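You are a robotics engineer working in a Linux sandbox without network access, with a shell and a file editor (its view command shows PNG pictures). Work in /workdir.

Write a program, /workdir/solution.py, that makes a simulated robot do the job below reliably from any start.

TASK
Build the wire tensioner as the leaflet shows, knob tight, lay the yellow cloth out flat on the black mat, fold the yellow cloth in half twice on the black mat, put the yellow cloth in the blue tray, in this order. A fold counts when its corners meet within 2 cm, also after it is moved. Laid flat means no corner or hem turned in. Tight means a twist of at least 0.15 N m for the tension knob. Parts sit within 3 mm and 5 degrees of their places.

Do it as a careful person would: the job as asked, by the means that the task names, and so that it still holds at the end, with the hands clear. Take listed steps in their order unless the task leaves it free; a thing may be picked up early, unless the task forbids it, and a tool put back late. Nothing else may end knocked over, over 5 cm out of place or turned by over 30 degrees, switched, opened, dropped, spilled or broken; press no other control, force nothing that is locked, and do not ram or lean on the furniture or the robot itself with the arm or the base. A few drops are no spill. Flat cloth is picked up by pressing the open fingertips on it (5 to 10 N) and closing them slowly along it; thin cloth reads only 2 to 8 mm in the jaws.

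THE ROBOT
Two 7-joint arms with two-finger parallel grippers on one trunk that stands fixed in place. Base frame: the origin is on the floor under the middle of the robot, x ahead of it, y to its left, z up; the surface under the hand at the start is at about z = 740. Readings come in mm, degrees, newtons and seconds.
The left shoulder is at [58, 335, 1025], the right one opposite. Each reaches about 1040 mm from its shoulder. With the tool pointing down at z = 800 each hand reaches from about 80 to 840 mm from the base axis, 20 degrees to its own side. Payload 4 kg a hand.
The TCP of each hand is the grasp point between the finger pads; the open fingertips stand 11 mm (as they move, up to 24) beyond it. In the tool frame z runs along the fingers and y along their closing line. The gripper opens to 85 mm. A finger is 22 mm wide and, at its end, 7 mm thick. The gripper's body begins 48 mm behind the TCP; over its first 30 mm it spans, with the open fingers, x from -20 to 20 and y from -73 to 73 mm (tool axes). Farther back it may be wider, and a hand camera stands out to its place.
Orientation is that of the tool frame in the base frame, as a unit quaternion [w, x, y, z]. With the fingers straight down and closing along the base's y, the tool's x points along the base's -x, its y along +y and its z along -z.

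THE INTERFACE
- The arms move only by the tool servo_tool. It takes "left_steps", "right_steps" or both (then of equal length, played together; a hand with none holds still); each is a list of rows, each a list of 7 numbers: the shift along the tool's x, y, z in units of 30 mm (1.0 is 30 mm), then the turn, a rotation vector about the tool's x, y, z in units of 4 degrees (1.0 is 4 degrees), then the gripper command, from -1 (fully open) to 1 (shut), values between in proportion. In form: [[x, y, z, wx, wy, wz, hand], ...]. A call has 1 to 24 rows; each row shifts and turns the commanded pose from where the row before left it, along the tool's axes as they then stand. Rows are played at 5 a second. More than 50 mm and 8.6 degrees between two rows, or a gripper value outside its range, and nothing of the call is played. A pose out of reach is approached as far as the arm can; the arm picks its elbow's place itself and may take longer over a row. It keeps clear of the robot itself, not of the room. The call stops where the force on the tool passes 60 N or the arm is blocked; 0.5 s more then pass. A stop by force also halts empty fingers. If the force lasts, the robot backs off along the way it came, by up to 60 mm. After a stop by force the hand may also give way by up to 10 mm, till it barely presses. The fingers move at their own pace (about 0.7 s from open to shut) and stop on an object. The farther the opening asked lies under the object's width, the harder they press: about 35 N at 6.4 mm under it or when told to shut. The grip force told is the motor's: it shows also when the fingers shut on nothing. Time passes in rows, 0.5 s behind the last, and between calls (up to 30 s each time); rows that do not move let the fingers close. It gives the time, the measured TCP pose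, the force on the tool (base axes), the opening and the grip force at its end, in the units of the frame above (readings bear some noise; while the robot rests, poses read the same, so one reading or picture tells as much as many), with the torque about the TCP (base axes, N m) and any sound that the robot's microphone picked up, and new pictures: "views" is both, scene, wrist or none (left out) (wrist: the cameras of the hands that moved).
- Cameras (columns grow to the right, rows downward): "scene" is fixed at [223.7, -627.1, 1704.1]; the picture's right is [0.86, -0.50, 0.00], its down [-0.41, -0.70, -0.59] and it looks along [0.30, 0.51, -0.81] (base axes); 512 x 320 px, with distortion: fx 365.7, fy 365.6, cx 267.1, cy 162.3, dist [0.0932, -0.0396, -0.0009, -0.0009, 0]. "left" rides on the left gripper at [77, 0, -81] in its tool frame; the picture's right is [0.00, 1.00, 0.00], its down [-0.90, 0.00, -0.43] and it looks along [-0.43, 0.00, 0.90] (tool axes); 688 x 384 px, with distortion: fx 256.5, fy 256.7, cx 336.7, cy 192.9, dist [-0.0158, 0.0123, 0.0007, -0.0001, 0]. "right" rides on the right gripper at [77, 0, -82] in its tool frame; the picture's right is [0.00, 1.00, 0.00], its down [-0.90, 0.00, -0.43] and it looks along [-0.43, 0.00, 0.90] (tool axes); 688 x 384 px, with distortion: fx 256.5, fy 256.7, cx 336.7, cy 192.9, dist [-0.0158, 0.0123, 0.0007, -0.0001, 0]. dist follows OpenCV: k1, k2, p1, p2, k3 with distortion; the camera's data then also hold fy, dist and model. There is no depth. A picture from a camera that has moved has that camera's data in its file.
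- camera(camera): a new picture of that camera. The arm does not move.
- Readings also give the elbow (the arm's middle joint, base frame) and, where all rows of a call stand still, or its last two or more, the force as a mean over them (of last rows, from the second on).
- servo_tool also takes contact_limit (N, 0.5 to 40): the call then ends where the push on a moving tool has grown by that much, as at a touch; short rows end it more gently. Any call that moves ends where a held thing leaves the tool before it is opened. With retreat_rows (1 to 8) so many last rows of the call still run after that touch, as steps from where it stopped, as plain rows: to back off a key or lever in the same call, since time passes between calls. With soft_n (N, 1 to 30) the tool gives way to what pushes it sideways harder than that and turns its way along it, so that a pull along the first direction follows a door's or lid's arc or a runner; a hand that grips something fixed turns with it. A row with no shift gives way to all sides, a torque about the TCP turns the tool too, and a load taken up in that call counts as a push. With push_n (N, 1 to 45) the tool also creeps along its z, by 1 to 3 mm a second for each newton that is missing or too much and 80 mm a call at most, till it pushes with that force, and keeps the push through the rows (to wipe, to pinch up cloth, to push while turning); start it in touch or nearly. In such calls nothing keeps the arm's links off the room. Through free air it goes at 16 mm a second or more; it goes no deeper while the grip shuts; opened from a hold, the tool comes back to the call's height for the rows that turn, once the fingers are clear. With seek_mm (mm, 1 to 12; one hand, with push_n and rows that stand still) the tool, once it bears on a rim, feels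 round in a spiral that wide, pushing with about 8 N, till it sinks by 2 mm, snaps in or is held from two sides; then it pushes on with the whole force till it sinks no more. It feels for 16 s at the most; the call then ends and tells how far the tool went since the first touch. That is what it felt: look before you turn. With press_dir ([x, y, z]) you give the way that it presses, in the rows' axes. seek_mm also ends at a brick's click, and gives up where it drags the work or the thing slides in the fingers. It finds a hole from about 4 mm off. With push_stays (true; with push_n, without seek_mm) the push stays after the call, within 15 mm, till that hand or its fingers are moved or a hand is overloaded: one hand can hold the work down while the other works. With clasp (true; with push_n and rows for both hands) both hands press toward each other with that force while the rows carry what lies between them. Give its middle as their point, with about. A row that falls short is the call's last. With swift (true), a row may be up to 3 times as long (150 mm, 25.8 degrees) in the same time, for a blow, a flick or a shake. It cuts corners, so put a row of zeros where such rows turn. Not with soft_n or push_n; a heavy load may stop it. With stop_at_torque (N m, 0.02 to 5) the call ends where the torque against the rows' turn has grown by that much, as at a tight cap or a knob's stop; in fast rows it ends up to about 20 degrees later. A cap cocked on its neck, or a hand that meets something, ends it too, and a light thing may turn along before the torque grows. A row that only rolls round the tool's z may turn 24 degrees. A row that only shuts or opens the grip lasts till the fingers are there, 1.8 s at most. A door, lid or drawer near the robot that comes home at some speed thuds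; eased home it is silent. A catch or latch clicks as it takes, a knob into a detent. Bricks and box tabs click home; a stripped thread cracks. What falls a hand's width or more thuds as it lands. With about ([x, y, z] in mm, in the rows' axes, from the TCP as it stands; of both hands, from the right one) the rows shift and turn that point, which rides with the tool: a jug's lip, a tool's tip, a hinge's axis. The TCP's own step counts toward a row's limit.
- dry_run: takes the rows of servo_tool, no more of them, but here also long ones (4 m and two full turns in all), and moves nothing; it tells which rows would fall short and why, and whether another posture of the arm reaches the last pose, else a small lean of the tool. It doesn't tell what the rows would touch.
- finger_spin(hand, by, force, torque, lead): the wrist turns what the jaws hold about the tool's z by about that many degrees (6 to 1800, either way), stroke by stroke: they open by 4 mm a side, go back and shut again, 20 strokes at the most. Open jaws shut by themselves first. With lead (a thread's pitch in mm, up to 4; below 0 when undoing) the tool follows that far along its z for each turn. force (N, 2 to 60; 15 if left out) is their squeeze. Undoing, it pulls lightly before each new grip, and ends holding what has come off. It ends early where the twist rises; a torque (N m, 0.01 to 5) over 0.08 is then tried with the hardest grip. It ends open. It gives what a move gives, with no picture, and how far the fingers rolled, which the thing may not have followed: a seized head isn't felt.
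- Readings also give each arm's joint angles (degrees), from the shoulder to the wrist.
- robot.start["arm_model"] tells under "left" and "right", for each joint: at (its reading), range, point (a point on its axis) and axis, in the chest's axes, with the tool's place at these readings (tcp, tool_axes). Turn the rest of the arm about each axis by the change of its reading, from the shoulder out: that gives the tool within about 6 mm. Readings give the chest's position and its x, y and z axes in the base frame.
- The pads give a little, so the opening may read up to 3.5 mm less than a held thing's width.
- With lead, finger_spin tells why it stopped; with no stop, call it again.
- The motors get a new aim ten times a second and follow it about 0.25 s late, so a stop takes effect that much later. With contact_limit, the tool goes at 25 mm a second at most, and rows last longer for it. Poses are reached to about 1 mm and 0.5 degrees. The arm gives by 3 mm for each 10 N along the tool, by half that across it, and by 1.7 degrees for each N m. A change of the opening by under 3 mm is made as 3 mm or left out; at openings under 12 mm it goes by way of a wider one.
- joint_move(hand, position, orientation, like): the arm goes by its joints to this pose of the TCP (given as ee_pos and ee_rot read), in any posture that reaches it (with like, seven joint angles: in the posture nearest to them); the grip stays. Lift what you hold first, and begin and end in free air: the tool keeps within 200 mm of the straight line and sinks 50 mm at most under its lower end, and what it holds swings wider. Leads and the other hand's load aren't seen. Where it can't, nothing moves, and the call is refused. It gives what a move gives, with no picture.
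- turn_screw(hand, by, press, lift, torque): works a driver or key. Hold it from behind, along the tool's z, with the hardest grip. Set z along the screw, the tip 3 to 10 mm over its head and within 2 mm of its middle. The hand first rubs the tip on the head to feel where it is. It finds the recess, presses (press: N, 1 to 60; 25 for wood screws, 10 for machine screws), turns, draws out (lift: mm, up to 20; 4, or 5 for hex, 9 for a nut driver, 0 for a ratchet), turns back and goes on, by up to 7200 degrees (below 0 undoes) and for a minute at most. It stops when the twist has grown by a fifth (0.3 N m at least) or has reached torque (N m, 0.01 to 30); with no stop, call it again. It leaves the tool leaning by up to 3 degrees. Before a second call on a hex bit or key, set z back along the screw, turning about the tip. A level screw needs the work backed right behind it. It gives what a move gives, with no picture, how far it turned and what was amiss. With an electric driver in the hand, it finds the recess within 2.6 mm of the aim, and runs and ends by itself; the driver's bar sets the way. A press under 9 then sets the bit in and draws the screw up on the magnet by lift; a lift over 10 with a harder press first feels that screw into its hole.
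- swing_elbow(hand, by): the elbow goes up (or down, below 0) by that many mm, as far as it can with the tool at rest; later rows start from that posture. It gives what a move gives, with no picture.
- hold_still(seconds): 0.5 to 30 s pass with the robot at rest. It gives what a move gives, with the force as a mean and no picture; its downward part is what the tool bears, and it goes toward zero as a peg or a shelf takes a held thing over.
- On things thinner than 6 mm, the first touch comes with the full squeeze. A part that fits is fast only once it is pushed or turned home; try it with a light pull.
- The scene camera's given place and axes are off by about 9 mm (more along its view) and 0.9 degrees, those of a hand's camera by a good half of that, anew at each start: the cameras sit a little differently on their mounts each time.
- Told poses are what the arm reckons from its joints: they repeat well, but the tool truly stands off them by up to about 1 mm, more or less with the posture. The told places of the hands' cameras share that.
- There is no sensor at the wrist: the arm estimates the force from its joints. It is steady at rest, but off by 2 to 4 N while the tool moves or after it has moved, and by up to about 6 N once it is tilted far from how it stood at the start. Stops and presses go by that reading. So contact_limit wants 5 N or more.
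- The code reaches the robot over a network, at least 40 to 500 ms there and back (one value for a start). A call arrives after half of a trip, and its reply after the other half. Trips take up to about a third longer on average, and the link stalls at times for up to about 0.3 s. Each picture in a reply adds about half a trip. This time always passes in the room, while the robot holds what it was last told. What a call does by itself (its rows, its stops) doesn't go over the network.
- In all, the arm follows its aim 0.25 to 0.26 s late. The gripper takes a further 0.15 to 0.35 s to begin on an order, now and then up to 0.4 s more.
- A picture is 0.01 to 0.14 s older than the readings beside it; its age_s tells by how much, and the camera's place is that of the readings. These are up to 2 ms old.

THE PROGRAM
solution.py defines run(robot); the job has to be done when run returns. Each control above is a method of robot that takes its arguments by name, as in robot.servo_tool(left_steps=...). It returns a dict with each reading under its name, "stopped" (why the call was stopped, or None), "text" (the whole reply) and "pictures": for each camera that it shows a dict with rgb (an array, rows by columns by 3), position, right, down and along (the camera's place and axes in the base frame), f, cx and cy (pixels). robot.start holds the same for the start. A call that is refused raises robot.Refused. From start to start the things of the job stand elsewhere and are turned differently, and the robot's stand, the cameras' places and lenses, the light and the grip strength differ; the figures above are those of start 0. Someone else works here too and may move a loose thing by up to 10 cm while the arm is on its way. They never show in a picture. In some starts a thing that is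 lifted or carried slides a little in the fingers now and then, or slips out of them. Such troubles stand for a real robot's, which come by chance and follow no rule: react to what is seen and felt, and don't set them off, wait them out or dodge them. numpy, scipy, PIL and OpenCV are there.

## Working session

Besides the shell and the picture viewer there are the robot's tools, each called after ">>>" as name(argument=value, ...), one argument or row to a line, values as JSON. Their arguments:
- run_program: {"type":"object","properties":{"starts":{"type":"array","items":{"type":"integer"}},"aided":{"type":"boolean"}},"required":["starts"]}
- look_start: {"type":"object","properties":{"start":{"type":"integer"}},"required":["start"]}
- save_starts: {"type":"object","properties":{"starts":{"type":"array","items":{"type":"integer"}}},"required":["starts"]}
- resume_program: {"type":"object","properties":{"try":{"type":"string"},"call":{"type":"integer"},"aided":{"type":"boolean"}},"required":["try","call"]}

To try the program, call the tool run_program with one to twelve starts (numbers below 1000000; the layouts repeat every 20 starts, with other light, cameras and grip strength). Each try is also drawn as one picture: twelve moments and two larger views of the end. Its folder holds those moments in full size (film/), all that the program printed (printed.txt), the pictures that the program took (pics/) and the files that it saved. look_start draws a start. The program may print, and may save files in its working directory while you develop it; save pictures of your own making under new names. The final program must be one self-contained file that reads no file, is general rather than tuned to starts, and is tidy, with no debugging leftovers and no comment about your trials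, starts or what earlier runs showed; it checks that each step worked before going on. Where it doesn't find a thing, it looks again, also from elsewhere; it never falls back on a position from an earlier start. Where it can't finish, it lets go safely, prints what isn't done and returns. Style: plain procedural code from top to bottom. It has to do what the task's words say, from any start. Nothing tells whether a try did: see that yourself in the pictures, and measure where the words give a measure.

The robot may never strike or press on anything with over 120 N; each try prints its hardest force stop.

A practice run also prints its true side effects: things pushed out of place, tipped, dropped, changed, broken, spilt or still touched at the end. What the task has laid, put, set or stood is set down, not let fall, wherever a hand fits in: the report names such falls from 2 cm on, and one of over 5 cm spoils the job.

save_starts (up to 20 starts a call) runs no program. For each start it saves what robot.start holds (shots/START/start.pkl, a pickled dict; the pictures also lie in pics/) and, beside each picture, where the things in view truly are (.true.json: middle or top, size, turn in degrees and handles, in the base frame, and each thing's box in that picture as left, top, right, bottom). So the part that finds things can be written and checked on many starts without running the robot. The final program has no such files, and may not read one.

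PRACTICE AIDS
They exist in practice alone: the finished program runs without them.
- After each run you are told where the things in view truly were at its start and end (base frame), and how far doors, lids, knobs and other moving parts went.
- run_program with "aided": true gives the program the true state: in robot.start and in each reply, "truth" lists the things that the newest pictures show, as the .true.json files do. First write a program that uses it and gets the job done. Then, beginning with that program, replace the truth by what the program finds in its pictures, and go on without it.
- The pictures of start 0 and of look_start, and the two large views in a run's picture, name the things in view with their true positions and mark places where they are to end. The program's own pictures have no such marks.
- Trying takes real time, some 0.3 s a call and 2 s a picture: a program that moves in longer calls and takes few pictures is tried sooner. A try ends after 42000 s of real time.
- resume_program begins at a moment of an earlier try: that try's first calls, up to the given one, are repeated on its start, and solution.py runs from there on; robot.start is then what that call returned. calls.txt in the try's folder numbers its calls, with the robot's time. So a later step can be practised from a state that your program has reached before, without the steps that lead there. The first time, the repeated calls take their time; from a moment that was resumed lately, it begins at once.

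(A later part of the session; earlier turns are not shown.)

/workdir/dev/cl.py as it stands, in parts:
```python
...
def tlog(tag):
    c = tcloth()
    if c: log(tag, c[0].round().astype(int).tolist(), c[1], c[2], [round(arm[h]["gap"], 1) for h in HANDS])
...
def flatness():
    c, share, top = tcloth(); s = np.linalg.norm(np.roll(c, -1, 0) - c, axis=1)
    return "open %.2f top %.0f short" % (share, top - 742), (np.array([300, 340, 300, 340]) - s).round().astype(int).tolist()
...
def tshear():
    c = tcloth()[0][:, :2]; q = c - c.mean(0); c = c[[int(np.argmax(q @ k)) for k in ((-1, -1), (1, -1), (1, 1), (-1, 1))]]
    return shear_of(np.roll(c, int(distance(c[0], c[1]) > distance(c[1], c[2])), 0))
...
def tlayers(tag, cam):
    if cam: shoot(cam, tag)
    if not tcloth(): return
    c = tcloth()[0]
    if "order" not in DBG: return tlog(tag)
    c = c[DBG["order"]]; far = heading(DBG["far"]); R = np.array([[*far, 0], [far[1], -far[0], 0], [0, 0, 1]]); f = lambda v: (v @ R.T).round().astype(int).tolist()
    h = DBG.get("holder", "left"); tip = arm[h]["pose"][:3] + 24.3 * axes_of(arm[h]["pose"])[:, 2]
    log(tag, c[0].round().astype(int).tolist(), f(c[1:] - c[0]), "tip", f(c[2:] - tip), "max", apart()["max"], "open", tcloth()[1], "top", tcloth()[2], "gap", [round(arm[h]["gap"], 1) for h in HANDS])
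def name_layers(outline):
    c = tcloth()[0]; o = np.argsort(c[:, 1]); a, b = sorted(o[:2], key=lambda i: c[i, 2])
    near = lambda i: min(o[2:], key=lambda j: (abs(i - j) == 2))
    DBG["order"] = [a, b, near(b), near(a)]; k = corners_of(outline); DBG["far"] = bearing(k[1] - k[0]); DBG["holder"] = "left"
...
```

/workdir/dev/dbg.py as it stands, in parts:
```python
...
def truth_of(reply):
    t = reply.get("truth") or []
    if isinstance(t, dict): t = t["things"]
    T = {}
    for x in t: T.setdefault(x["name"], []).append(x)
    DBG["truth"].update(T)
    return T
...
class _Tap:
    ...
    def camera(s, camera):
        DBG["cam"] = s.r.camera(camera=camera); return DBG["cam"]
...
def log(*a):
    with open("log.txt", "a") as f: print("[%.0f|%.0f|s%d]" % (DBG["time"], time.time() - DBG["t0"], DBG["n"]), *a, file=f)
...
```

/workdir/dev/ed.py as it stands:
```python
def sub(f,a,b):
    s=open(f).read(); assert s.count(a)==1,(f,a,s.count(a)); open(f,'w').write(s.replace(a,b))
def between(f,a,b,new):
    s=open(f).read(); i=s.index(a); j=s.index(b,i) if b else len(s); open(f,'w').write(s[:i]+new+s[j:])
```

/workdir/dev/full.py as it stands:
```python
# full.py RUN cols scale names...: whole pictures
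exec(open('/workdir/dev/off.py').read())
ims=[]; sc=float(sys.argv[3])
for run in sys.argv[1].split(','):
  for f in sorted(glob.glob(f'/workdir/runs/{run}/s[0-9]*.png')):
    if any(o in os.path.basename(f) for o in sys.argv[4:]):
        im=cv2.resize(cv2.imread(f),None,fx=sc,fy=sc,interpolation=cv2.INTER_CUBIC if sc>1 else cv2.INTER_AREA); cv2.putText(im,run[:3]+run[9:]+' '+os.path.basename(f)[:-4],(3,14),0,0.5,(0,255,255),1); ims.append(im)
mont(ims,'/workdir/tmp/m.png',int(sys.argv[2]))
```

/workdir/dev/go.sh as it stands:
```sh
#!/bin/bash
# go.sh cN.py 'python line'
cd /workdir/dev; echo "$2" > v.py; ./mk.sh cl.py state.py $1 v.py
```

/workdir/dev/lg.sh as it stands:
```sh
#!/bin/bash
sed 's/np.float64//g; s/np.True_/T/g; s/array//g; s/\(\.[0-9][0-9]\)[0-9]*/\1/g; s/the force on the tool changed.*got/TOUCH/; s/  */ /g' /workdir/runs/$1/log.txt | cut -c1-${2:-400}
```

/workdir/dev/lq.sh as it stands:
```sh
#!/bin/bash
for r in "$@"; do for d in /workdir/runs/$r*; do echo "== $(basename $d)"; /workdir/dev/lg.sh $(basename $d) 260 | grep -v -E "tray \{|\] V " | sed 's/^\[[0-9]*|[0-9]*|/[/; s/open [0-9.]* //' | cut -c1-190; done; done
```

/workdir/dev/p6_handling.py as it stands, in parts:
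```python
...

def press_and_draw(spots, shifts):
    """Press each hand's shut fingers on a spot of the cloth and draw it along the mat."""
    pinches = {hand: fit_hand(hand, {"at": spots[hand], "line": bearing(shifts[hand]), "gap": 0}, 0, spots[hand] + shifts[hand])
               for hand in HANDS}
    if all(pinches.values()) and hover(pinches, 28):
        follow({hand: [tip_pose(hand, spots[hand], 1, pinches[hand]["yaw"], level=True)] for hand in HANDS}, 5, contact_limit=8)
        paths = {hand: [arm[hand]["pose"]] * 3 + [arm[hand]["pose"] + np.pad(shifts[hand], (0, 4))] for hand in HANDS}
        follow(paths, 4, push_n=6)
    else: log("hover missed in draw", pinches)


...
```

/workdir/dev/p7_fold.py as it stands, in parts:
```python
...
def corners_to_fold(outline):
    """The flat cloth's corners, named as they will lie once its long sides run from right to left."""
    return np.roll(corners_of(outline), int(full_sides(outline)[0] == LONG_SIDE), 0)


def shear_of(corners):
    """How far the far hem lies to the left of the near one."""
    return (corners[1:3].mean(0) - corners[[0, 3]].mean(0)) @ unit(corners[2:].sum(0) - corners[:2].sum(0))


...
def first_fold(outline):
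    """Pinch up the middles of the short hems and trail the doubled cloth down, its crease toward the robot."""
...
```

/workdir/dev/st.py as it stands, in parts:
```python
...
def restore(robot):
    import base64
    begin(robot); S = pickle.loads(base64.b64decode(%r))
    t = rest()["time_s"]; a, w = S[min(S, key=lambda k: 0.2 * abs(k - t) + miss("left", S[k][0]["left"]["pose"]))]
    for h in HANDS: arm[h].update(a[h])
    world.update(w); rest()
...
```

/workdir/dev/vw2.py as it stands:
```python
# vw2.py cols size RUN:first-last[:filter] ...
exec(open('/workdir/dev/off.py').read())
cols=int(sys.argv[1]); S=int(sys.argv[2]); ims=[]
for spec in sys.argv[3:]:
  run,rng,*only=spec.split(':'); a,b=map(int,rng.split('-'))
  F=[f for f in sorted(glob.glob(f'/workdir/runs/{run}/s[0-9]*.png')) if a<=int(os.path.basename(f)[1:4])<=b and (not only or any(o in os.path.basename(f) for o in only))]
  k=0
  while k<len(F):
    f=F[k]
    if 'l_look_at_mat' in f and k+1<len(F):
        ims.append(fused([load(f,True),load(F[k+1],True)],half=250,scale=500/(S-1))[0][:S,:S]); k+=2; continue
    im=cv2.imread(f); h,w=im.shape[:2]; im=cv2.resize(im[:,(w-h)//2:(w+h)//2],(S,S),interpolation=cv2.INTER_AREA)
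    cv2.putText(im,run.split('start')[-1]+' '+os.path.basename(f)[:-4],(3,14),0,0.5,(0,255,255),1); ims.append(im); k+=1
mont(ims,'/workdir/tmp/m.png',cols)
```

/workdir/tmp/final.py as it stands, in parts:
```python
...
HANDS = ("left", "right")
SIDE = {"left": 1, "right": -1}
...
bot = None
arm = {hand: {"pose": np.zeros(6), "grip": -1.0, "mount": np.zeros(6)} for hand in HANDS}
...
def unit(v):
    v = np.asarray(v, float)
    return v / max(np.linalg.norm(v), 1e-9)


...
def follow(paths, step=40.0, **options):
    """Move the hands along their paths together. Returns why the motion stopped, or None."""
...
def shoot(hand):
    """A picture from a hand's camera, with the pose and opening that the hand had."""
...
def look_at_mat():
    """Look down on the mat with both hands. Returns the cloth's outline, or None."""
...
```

View /workdir/tmp/m.png

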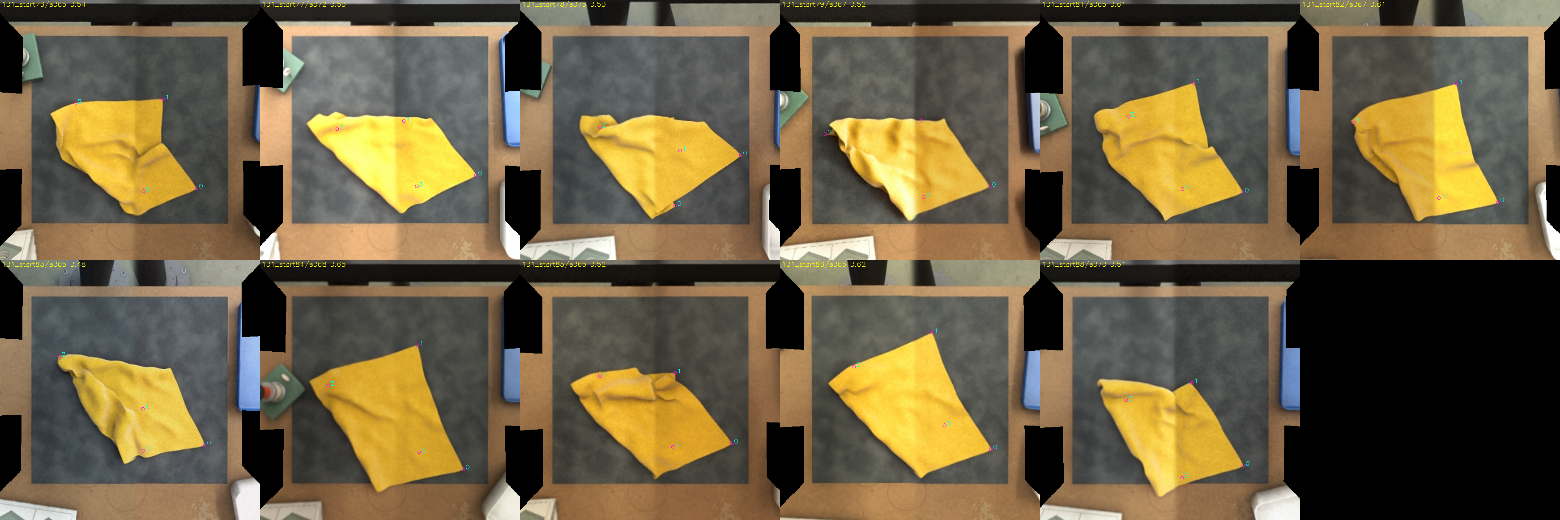

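```bash
cd /workdir/dev; cat > shd.py <<'E'
import sys,glob,re,numpy as np
rows=[]
for run in sys.argv[1:]:
  for d in sorted(glob.glob('/workdir/runs/%s*'%run)):
    S=[];V=None
    for l in open(d+'/log.txt'):
        m=re.match(r'\S+ shear (\S+) \S+ (\S+)',l)
        if m: S.append((float(m.group(1)),float(m.group(2))))
        if '] FLAT' in l: S=[]
        m=re.match(r'\S+ VIEW (\[\[.*\]\])',l)
        if m: V=np.array(eval(m.group(1)))
        m=re.match(r'\S+ FOLD1 \[.*?\] (\[\[.*?\]\]) tip',l)
        if m and S:
            L=np.array(eval(m.group(1))); dd=(L[0,1],L[1,1]-L[2,1]); a=(L[0,0],L[1,0]-L[2,0])
            c=V[:,:2]-V[:,:2].mean(0); nr=int(np.argmax(c@[-1,-1])); deep=np.ptp(V[:,0])>np.ptp(V[:,1])
            print(d[-11:],'deep' if deep else 'wide','nr',nr,'shear',[round(s[0]) for s in S],'true',S[-1][1],'d',list(map(int,dd)),'a',list(map(int,a))); rows.append((*S[-1],np.mean(dd)))
r=np.array(rows)
for k in (0,1): p=np.polyfit(r[:,k],r[:,2],1); print(p,np.std(r[:,2]-np.polyval(p,r[:,k])),np.std(r[:,2]+r[:,k]),np.mean(r[:,2]+r[:,k]))
E
python3 shd.py 076 101
```

```text
076_start67 wide nr 1 shear [-5] true -3.6 d [5, 1] a [6, 4]
076_start69 deep nr 0 shear [-12, -6] true -8.3 d [-8, -1] a [-7, -6]
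076_start71 wide nr 0 shear [12, 0, -7] true -4.8 d [3, -2] a [4, 1]
076_start71 wide nr 2 shear [2, -2, -3] true 1.1 d [1, -18] a [-1, 21]
076_start72 deep nr 1 shear [4, -1, -5] true -5.3 d [-8, 0] a [1, 4]
076_start73 deep nr 2 shear [-7] true -9.1 d [-2, 9] a [2, -2]
076_start73 wide nr 3 shear [-5] true -5.2 d [7, 5] a [3, 5]
076_start74 deep nr 1 shear [9, -2, -5] true -5.1 d [-5, -5] a [3, 2]
101_start76 deep nr 2 shear [-13, -7] true -2.7 d [1, 5] a [1, 0]
101_start76 deep nr 0 shear [-11, -6] true -4.6 d [8, 3] a [2, 4]
101_start77 wide nr 1 shear [-9, -5] true -5.6 d [9, 1] a [5, 5]
101_start77 wide nr 1 shear [-2, -7] true -5.3 d [8, -2] a [5, 5]
101_start78 deep nr 2 shear [-12, -7] true -4.1 d [2, 5] a [3, 2]
101_start78 wide nr 0 shear [7, 0, -3] true -5.6 d [1, -3] a [4, 4]
101_start79 wide nr 3 shear [-6] true -6.9 d [4, 5] a [1, 2]
101_start81 wide nr 2 shear [3, -2, -5] true -5.6 d [3, -3] a [4, 0]
101_start81 wide nr 1 shear [-8, -6] true -7.3 d [6, 8] a [1, 4]
101_start83 deep nr 2 shear [-5] true -5.0 d [-2, 74] a [-324, -322]
101_start83 wide nr 1 shear [-6] true -5.9 d [10, 3] a [3, 4]
101_start84 deep nr 1 shear [10, 0, -4] true -4.1 d [-9, -6] a [3, 5]
101_start84 deep nr 0 shear [-7] true -6.6 d [2, 2] a [14, 5]
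101_start85 deep nr 2 shear [-5] true -5.9 d [2, 5] a [2, 1]
101_start86 wide nr 0 shear [16, 7, -2, -2, -3] true -4.1 d [0, -4] a [2, 4]
101_start86 wide nr 2 shear [7, 2, -2, -2, -2] true -3.5 d [0, 0] a [-1, 6]
[-1.30027646 -4.35895835] 7.949606504189362 7.962843399188508 -2.7750000000000004
[-0.82665434 -1.74004788] 8.034545882788485 8.04163536263337 -2.6291666666666664
```

```bash
cd /workdir/dev; cat st.py | cut -c1-200; head -c 1500 c38.py; ls -d ../runs/048* ../runs/047* | tr '\n' ' '; for d in ../runs/048*; do echo $(basename $d) $(grep -m1 "shear" $d/log.txt | cut -c1-60); done; head -5 ../runs/101_start84/calls.txt
```

```text
# st.py RUN sNNN [RUN sNNN ...]: states for resume_program, chosen by the robot's time
import sys,glob,pickle,base64
S={}
for run,s in zip(sys.argv[1::2],sys.argv[2::2]):
    f=glob.glob(f'/workdir/runs/{run}/{s}*.pkl')[0]; d=pickle.load(open(f,'rb'))
    S[d['time']]=(d['arm'],d['world'])
    L=[l.split() for l in open(f'/workdir/runs/{run}/calls.txt') if l[0].isdigit()]
    print(run,d['time'],[l[:3] for l in L if abs(float(l[1])-d['time'])<0.7])
open('/workdir/dev/state.py','w').write('''
def restore(robot):
    import base64
    begin(robot); S = pickle.loads(base64.b64decode(%r))
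    t = rest()["time_s"]; a, w = S[min(S, key=lambda k: 0.2 * abs(k - t) + miss("left", S[k][0]["left"]["pose"]))]
    for h in HANDS: arm[h].update(a[h])
    world.update(w); rest()
'''%base64.b64encode(pickle.dumps(S)))
def name_packet(outline, order=None):
    c = tcloth()[0]; DBG["order"] = order or [1, 0, 3, 2]; k = corners_of(outline); DBG["far"] = bearing(k[1] - k[0]); DBG["holder"] = "right"
def by_l1(first, second):
    c = tcloth()[0]; a = int(np.argmin(np.linalg.norm(c - first, axis=1)))
    b = {0: 1, 1: 0, 2: 3, 3: 2}[a]; near = lambda i: {0: 3, 3: 0, 1: 2, 2: 1}[i]
    return [a, b, near(b), near(a)]
L1 = [(596, -71, 743), (606, -143, 743), (584, -117, 743), (607, -63, 743), (596, -159, 744), (597, -19, 743)]
def side_look(outline, tag):
    c = corners_of(outline); far = unit(c[1] - c[0]); out = heading(bearing(far) - 90); arm["right"]["grip"] = -1.0
    travel("right", viewing_pose(c[0] + 20 * far + 130 * out, world["table"] + 170, bearing(out), 60), over_stud(), step=48, within=15); shoot("right", tag)

def tray_job(outline):
    log("PUT", put_in_tray(outline)); find_tray(); tlayers("TRAY", None)
def run(robot):
    global outline
    restore(robot); log("V", V)
    outline = cloth_in([shoot(h) for h in HANDS], world["mat"]["middle"], 330); c = tcloth()[0]
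    first = min(L1, key=lambda q: np.linalg.norm(c - q, axis=1).min()); name_packet(outline, by_l1(first, None)); tlayers("start", None)
    exec(V, globals())
../runs/047_start40 ../runs/047_start41 ../runs/047_start42 ../runs/047_start43 ../runs/047_start44 ../runs/047_start45 ../runs/047_start46 ../runs/047_start47 ../runs/047_start48 ../runs/047_start49 ../runs/047_start50 ../runs/047_start51 ../runs/048_start52 ../runs/048_start53 ../runs/048_start54 ../runs/048_start55 ../runs/048_start56 ../runs/048_start57 ../runs/048_start58 ../runs/048_start59 ../runs/048_start60 ../runs/048_start61 ../runs/048_start62 ../runs/048_start63 048_start52 [427|941|s44] shear -4.4 4.0 -5.9 open 1.00 top 7 short [3,
048_start53 [224|397|s30] shear 12.9 4.0 13.1 open 0.99 top 8 short [6,
048_start54 [281|560|s32] shear 7.3 4.0 7.7 open 1.00 top 10 short [3, 3
048_start55 [219|450|s30] shear -3.8 4.0 -6.0 open 1.00 top 9 short [10,
048_start56 [212|360|s30] shear 7.1 4.0 7.1 open 1.00 top 8 short [2, 2,
048_start57 [265|580|s34] shear -6.8 4.0 -8.7 open 1.00 top 17 short [5,
048_start58 [382|909|s38] shear -5.9 4.0 -9.0 open 0.99 top 22 short [19
048_start59 [230|437|s30] shear -3.6 4.0 -4.4 open 1.00 top 11 short [4,
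048_start60 [316|609|s37] shear 14.3 4.0 12.1 open 1.00 top 8 short [-2,
048_start61 [261|512|s36] shear 10.7 4.0 10.9 open 1.00 top 17 short [6,
048_start62 [202|407|s28] shear -5.7 4.0 -1.8 open 1.00 top 12 short [7,
048_start63 [281|492|s36] shear 10.5 4.0 8.6 open 1.00 top 11 short [4,
1 3.4 s joint_move
2 7.0 s joint_move
3 10.7 s servo_tool
4 10.9 s camera
5 12.7 s servo_tool
```

```bash
cd /workdir/dev; cp state.py state_packets.py; python3 st.py 048_start53 s030 048_start56 s030 048_start63 s036 048_start54 s032
python3 - <<'E'
from ed import *
sub('p6_handling.py','def press_and_draw(spots, shifts):','def press_and_draw(spots, shifts, force=6):')
sub('p6_handling.py','follow(paths, 4, push_n=6)\n','follow(paths, 4, push_n=force)\n        log("drawn", [arm[h]["force"] for h in HANDS])\n')
E
cat > c40.py <<'E'
def tug(outline, force, length):
    corners = corners_to_fold(outline)
    ends = sorted(corners[[3, 1]], key=lambda end: -end[1]); outward = unit(ends[0] - ends[1])
    press_and_draw({hand: end - 20 * SIDE[hand] * outward for hand, end in zip(HANDS, ends)}, {hand: length * SIDE[hand] * outward for hand in HANDS}, force)
    shoot("left", "tug"); truth_of(bot.camera(camera="scene")); log("pulled", force, length, round(tshear(), 1), *flatness())
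    outline = look_at_mat(); log("shear", round(shear_of(corners_to_fold(outline)), 1), 0, round(tshear(), 1), *flatness())
    return outline
def run(robot):
    restore(robot); outline = look_at_mat(); tlog("VIEW"); log("shear", round(shear_of(corners_to_fold(outline)), 1), 0, round(tshear(), 1), *flatness())
    for force, length in V:
        outline = tug(outline, force, length)
        if shear_of(corners_to_fold(outline)) < -11: break
    first_fold(outline); outline = look_at_mat(); name_layers(outline); tlayers("FOLD1", None)
E
./go.sh c40.py 'V=[(15,18),(15,26),(22,32)]'; for n in 53 56 63 54; do grep -m1 -E "FOLD1|fold1" ../runs/048_start$n/log.txt | cut -c1-200; done
```

```text
048_start53 224.5 [['90', '224.5', 's'], ['91', '224.9', 's']]
048_start56 211.7 [['87', '211.7', 's'], ['88', '212.1', 's']]
048_start63 281.4 [['117', '281.4', 's'], ['118', '281.7', 's']]
048_start54 281.1 [['112', '281.1', 's'], ['113', '281.3', 's'], ['114', '281.5', 's']]
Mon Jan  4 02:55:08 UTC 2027
[438|638|s42] FOLD1 [[535, 271, 749], [536, 254, 743], [597, -67, 743], [600, -62, 744]] 0.52 756.0 [85.0, 85.0]
[260|451|s34] FOLD1 [[537, 205, 745], [535, 203, 743], [598, -132, 743], [599, -130, 744]] 0.53 757.0 [84.8, 85.2]
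[343|611|s42] FOLD1 [[611, -117, 743], [611, -109, 743], [553, 220, 752], [554, 217, 744]] 0.52 760.0 [85.2, 84.8]
[339|654|s38] FOLD1 [[552, 170, 746], [551, 169, 744], [610, -164, 743], [612, -161, 743]] 0.53 755.0 [85.3, 85.3]
```

>>> resume_program(
  try="048_start53",
  call=90,
  aided=true,
)

```text
start 53: the program ran to its end; ended at 367 s after 51 calls; force stops 0; side effects: none; picture: runs/102_start53/film.png
truly, at the start (base frame, mm): tensioner foot middle [551.0, -277.0, 791.0], turned 122.0 degrees; pressure disc middle [424.0, -169.0, 744.0], turned 81.0 degrees; felt pad middle [355.0, -140.0, 745.0], turned -130.0 degrees; felt pad middle [510.0, -389.0, 745.0], turned 39.0 degrees; pressure disc middle [271.0, -157.0, 744.0], turned 4.0 degrees; buffer sleeve middle [372.0, -198.0, 751.0], turned 7.0 degrees; thrust collar middle [437.0, -300.0, 744.0], turned -31.0 degrees; tension knob middle [420.0, -361.0, 748.0], turned -113.0 degrees; yellow cloth middle [720.0, 406.0, 760.0], its own corners [[746.0, 483.0, 781.0], [632.0, 470.0, 745.0], [669.0, 321.0, 776.0], [785.0, 338.0, 745.0]], 24% lying open; black mat top [445.0, 100.0, 742.0], turned -90.0 degrees; tray top [371.0, 449.0, 744.0], turned -98.0 degrees; blue tray middle [371.0, 449.0, 752.0], turned -98.0 degrees; white tub middle [719.0, 406.0, 760.0], turned -77.0 degrees; tensioner leaflet middle [780.0, -209.0, 873.0], turned -99.0 degrees
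truly, at the end (base frame, mm): tensioner foot middle [551.0, -277.0, 791.0], turned 122.0 degrees; pressure disc middle [424.0, -169.0, 744.0], turned 81.0 degrees; felt pad middle [355.0, -140.0, 745.0], turned -130.0 degrees; felt pad middle [510.0, -389.0, 745.0], turned 39.0 degrees; pressure disc middle [271.0, -157.0, 744.0], turned 4.0 degrees; buffer sleeve middle [372.0, -198.0, 751.0], turned 7.0 degrees; thrust collar middle [437.0, -300.0, 744.0], turned -31.0 degrees; tension knob middle [420.0, -361.0, 748.0], turned -113.0 degrees; yellow cloth middle [497.0, 87.0, 744.0], its own corners [[537.0, 274.0, 749.0], [539.0, 257.0, 743.0], [594.0, -66.0, 743.0], [597.0, -59.0, 744.0]], 52% lying open; black mat top [445.0, 100.0, 742.0], turned -90.0 degrees; tray top [371.0, 449.0, 744.0], turned -98.0 degrees; blue tray middle [371.0, 449.0, 752.0], turned -98.0 degrees; white tub middle [719.0, 406.0, 760.0], turned -77.0 degrees; tensioner leaflet middle [780.0, -209.0, 873.0], turned -99.0 degrees
```

```bash
cd /workdir/dev; ./lq.sh 102
```

```text
== 102_start53
[s2] VIEW [[558, 303, 746], [265, 284, 748], [265, -43, 743], [560, -34, 743]] 0.99 750.0 [85.0, 85.0]
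[s2] shear 13.2 0 13.1 top 8 short [6, 13, 5, 3]
[s2] drawn [([-0.5, 2.2, 13.4]), ([-4.4, 1.5, 13.9])]
[s3] pulled 15 18 12.3 top 8 short [6, 13, 1, 5]
[s3] posture left [ -70.9 49.5 -112.9 98.3 45.5 101.4 49.1] [ 379.6 428.7 1060.2 90.2 -0.1 -0.1]
[s5] shear 11.3 0 12.3 top 8 short [6, 13, 2, 4]
[s5] drawn [([0.2, 0.9, 3.5]), ([-1.6, -1.5, 7.8])]
[s6] pulled 15 26 13.2 top 9 short [7, 13, 2, 5]
[s6] posture left [ -71.4 49.6 -112.9 98.2 45.5 101.2 50. ] [ 380. 431.3 1059.9 89.9 -0.4 -0.1]
[s8] shear 12.2 0 12.7 top 8 short [6, 13, 3, 4]
[s8] drawn [([-0.1, 1.5, 23.1]), ([-6.3, 0.3, 21.4])]
[s9] pulled 22 32 12.4 top 8 short [6, 14, 0, 5]
[s9] posture left [ -71. 49.4 -112.8 98.4 45.5 101.2 49.6] [ 380. 429.1 1059.7 89.8 0.1 -0.1]
[s11] shear 10.9 0 12.3 top 8 short [6, 14, 1, 2]
[s11] pinched [('left', 2.3, ([412., 285., 768., 91., 0., -0.])), ('right', 2.7, ([415., -28., 767., -89., 0., -0.]))]
[s11] hang [[649, 294, 759], [638, 274, 760], [696, -47, 756], [698, -37, 757]] 0.1 906.0 [2.3, 2.7]
[s13] FOLD1 [594, -66, 743] [[5, -6, 1], [28, -344, 6], [26, -327, 0]] tip [[91, 15, -253], [89, 32, -259]] max 345 top 757.0 gap [85.0, 84.6]
```

```bash
cd /workdir/dev; for n in 53 54 56 60 61 63; do echo $n $(grep "shear" ../runs/048_start$n/log.txt | awk '{print $5}'); done; python3 full.py 102_start53 3 0.7 tug; cp ../tmp/m.png ../tmp/m1.png; python3 vw2.py 4 380 102_start53:1-11:look; python3 -c "
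import cv2,numpy as np
a=cv2.imread('/workdir/tmp/m1.png');b=cv2.imread('/workdir/tmp/m.png');w=max(a.shape[1],b.shape[1])
cv2.imwrite('/workdir/tmp/m.png',np.vstack([np.pad(x,((0,0),(0,w-x.shape[1]),(0,0))) for x in (a,b)]))"
```

```text
53 13.1 12.2 10.9 10.0 9.2
54 7.7 0.8 -4.7
56 7.1 -3.0
60 12.1 -2.0 -5.4
61 10.9 -0.1 -5.4
63 8.6 0.1 -5.7
```

View /workdir/tmp/m.png

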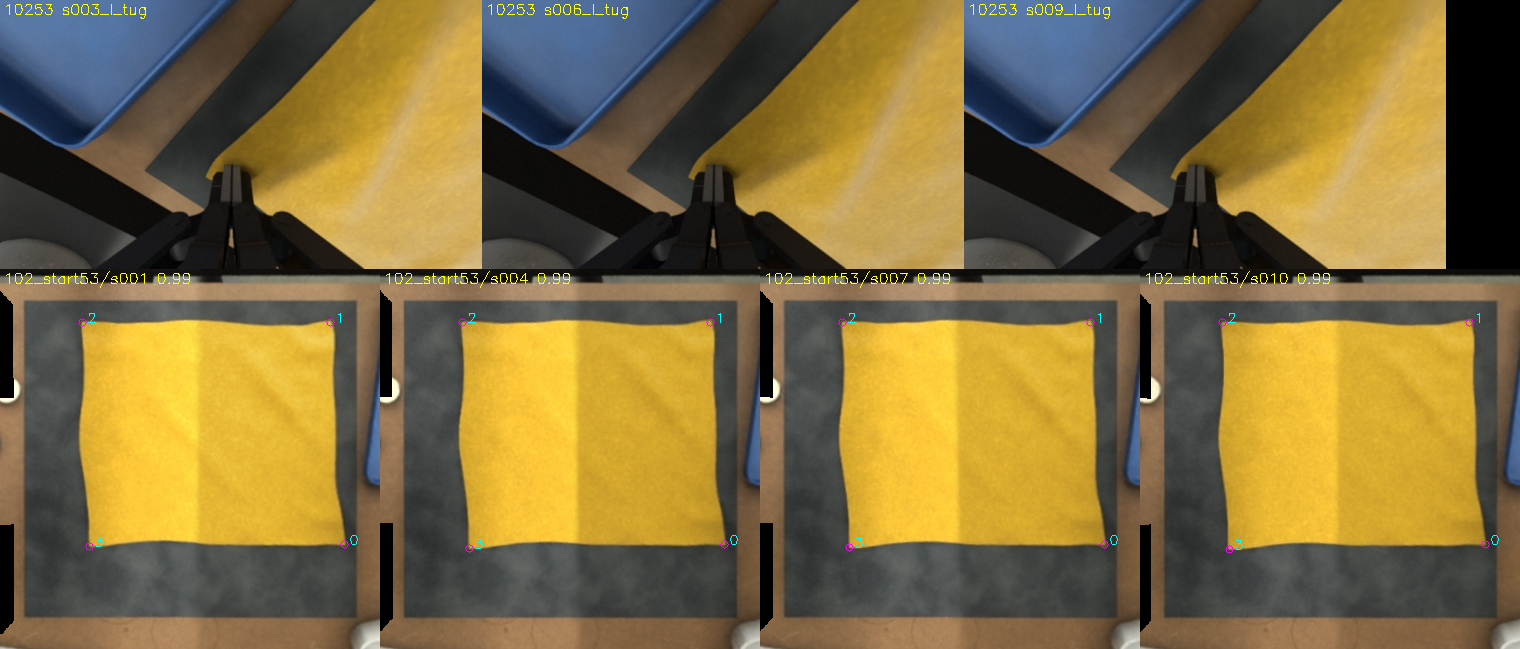

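>>> resume_program(
  try="048_start63",
  call=117,
  aided=true,
)

```text
start 63: the program ran to its end; ended at 352 s after 31 calls; force stops 0; side effects: none; picture: runs/103_start63/film.png
truly, at the start (base frame, mm): tensioner foot middle [490.0, -413.0, 791.0], turned -176.0 degrees; pressure disc middle [415.0, -210.0, 744.0], turned -37.0 degrees; felt pad middle [583.0, -259.0, 745.0], turned -68.0 degrees; felt pad middle [514.0, -241.0, 745.0], turned 12.0 degrees; pressure disc middle [647.0, -254.0, 744.0], turned 130.0 degrees; buffer sleeve middle [655.0, -356.0, 751.0], turned -46.0 degrees; thrust collar middle [652.0, -477.0, 744.0], turned 154.0 degrees; tension knob middle [749.0, -205.0, 748.0], turned -91.0 degrees; yellow cloth middle [859.0, 369.0, 760.0], its own corners [[889.0, 444.0, 781.0], [775.0, 437.0, 745.0], [804.0, 286.0, 776.0], [921.0, 298.0, 745.0]], 24% lying open; black mat top [595.0, 50.0, 742.0], turned -90.0 degrees; tray top [522.0, 398.0, 744.0], turned -91.0 degrees
truly, at the end (base frame, mm): tensioner foot middle [490.0, -413.0, 791.0], turned -176.0 degrees; pressure disc middle [415.0, -210.0, 744.0], turned -37.0 degrees; felt pad middle [583.0, -259.0, 745.0], turned -68.0 degrees; felt pad middle [514.0, -241.0, 745.0], turned 12.0 degrees; pressure disc middle [647.0, -254.0, 744.0], turned 130.0 degrees; buffer sleeve middle [655.0, -356.0, 751.0], turned -46.0 degrees; thrust collar middle [652.0, -477.0, 744.0], turned 154.0 degrees; tension knob middle [749.0, -205.0, 748.0], turned -91.0 degrees; yellow cloth middle [517.0, 47.0, 745.0], its own corners [[611.0, -113.0, 743.0], [610.0, -112.0, 745.0], [554.0, 217.0, 755.0], [552.0, 223.0, 746.0]], 52% lying open; black mat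 top [595.0, 50.0, 742.0], turned -90.0 degrees; tray top [522.0, 398.0, 744.0], turned -91.0 degrees; blue tray middle [522.0, 398.0, 752.0], turned -91.0 degrees; white tub middle [858.0, 369.0, 760.0], turned -80.0 degrees
```

```bash
cd /workdir/dev; ./lq.sh 103; ./lg.sh 101_start80 220 | sed 's/^\[[0-9]*|[0-9]*|/[/' | tail -32
```

```text
== 103_start63
[s2] VIEW [[402, 214, 743], [411, -82, 743], [740, -86, 753], [739, 210, 743]] 1.0 753.0 [85.2, 85.2]
[s2] shear 10.9 0 8.6 top 11 short [4, 11, 4, 3]
[s2] drawn [([-3.4, -4. , 15.6]), ([ 2.9, 4.9, 13.9])]
[s3] pulled 15 18 -20.2 top 8 short [-1, 2, -1, -1]
[s5] shear -7.9 0 -9.7 top 9 short [3, 16, 4, 9]
[s5] drawn [([-5.9, -3.2, 14.9]), ([ 4.7, 4. , 15.2])]
[s6] pulled 15 26 -57.8 top 8 short [-3, 7, 1, 4]
[s8] shear -11.7 0 -13.1 top 9 short [4, 23, 6, 13]
[s8] pinched [('left', 4.0, ([771., 103., 769., 3., 0., -6.])), ('right', 2.4, ([ 470., 91., 767., -177., -0., -0.]))]
[s8] hang [[716, -94, 756], [717, -90, 757], [662, 237, 757], [655, 226, 755]] 0.13 904.0 [2.8, 2.4]
[s10] FOLD1 [611, -113, 743] [[-1, -1, 2], [-23, -334, 12], [-24, -340, 3]] tip [[-6, 0, -248], [-7, -6, -257]] max 341 top 762.0 gap [84.8, 85.2]
[s42] down 69.92 81.0 [-1.3 -1.3 0.3]
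[s43] rim pressure disc [ 399. -181.7 770.9] 0.68
[s45] rim felt pad [ 611.3 -285.6 749.9] 0.91
[s45] gripped felt pad 28.8 6.0 [ 1. 0.1 1.1 -0.2 -0.2 -0.1] [ 0.6 -3.1 0.8]
[s46] in hand [ 0.3 -0. 16.1] [ 0.2 -0.5 0. ] 1.25 28.8
[s47] stud [ 398.8 -181.7] [ 398.8 -181.7 762.9] 0.47 [ 398.9 -181.8 843.9] 0.89 2.0
[s48] in hand [ 0.3 -0. 16.1] [ 0.2 -0.5 0. ] 1.10 28.8
[s48] in place 4483 0
[s48] enter False 7.82 [-0.6 -1.3 0.6]
[s48] down 71.22 73.0 [-0.7 -1.4 0.1]
[s49] rim felt pad [ 399. -181. 780.9] 0.86
[s51] rim felt pad [ 470.1 -303.6 749.9] 0.91
[s51] gripped felt pad 29.3 6.0 [ 0.2 0.1 0.8 0.1 -0.1 0.4] [-1.7 -3.1 0.8]
[s52] in hand [-0.1 -0. 15.8] [ 0. -0.5 0. ] 1.17 29.3
[s53] stud [ 398.7 -181.6] [ 398.7 -181.6 762.9] 0.47 [ 398.9 -181.8 843.9] 0.91 2.0
[s54] in hand [-0.1 -0. 15.8] [-0.5 -0.2 0. ] 1.06 29.3
[s54] in place 4422 0
[s54] enter False 7.22 [-1.2 -0.6 0.6]
[s54] down 64.52 63.0 [-2.1 0.6 1.8]
[s55] rim felt pad [ 398.7 -181.3 790.9] 0.86
[s59] search [('buffer sleeve', [741.0, -268.0], (0.87)), ('thrust collar', [453.0, -411.0], (0.86)), ('tension knob', [606.0, -192.0], (0.83)), ('pressure disc', [418.0, -237.0], (0.74))] {'middle': ([ 402.7, -1
[s61] rim pressure disc [ 420.4 -239.4 747.9] 0.41
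[s63] rim pressure disc [ 420.6 -239.6 747.9] 0.40
[s65] rim pressure disc [ 420.5 -239.6 747.9] 0.44
[s67] rim pressure disc [ 420.4 -239.4 747.9] 0.41
[s69] rim pressure disc [ 420.5 -239.7 747.9] 0.42
[s71] rim pressure disc [ 420.5 -239.5 747.9] 0.41
[s73] rim pressure disc [ 420.3 -239.2 747.9] 0.40
[s75] rim pressure disc [ 420.5 -239.6 747.9] 0.42
[s77] rim pressure disc [ 420.5 -239.4 747.9] 0.39
[s77] TROUBLE the pressure disc could not be found and picked up
[s77] DONE ['build the tensioner', 'lay the cloth out flat', 'fold the cloth twice', 'put the cloth in the tray']
```

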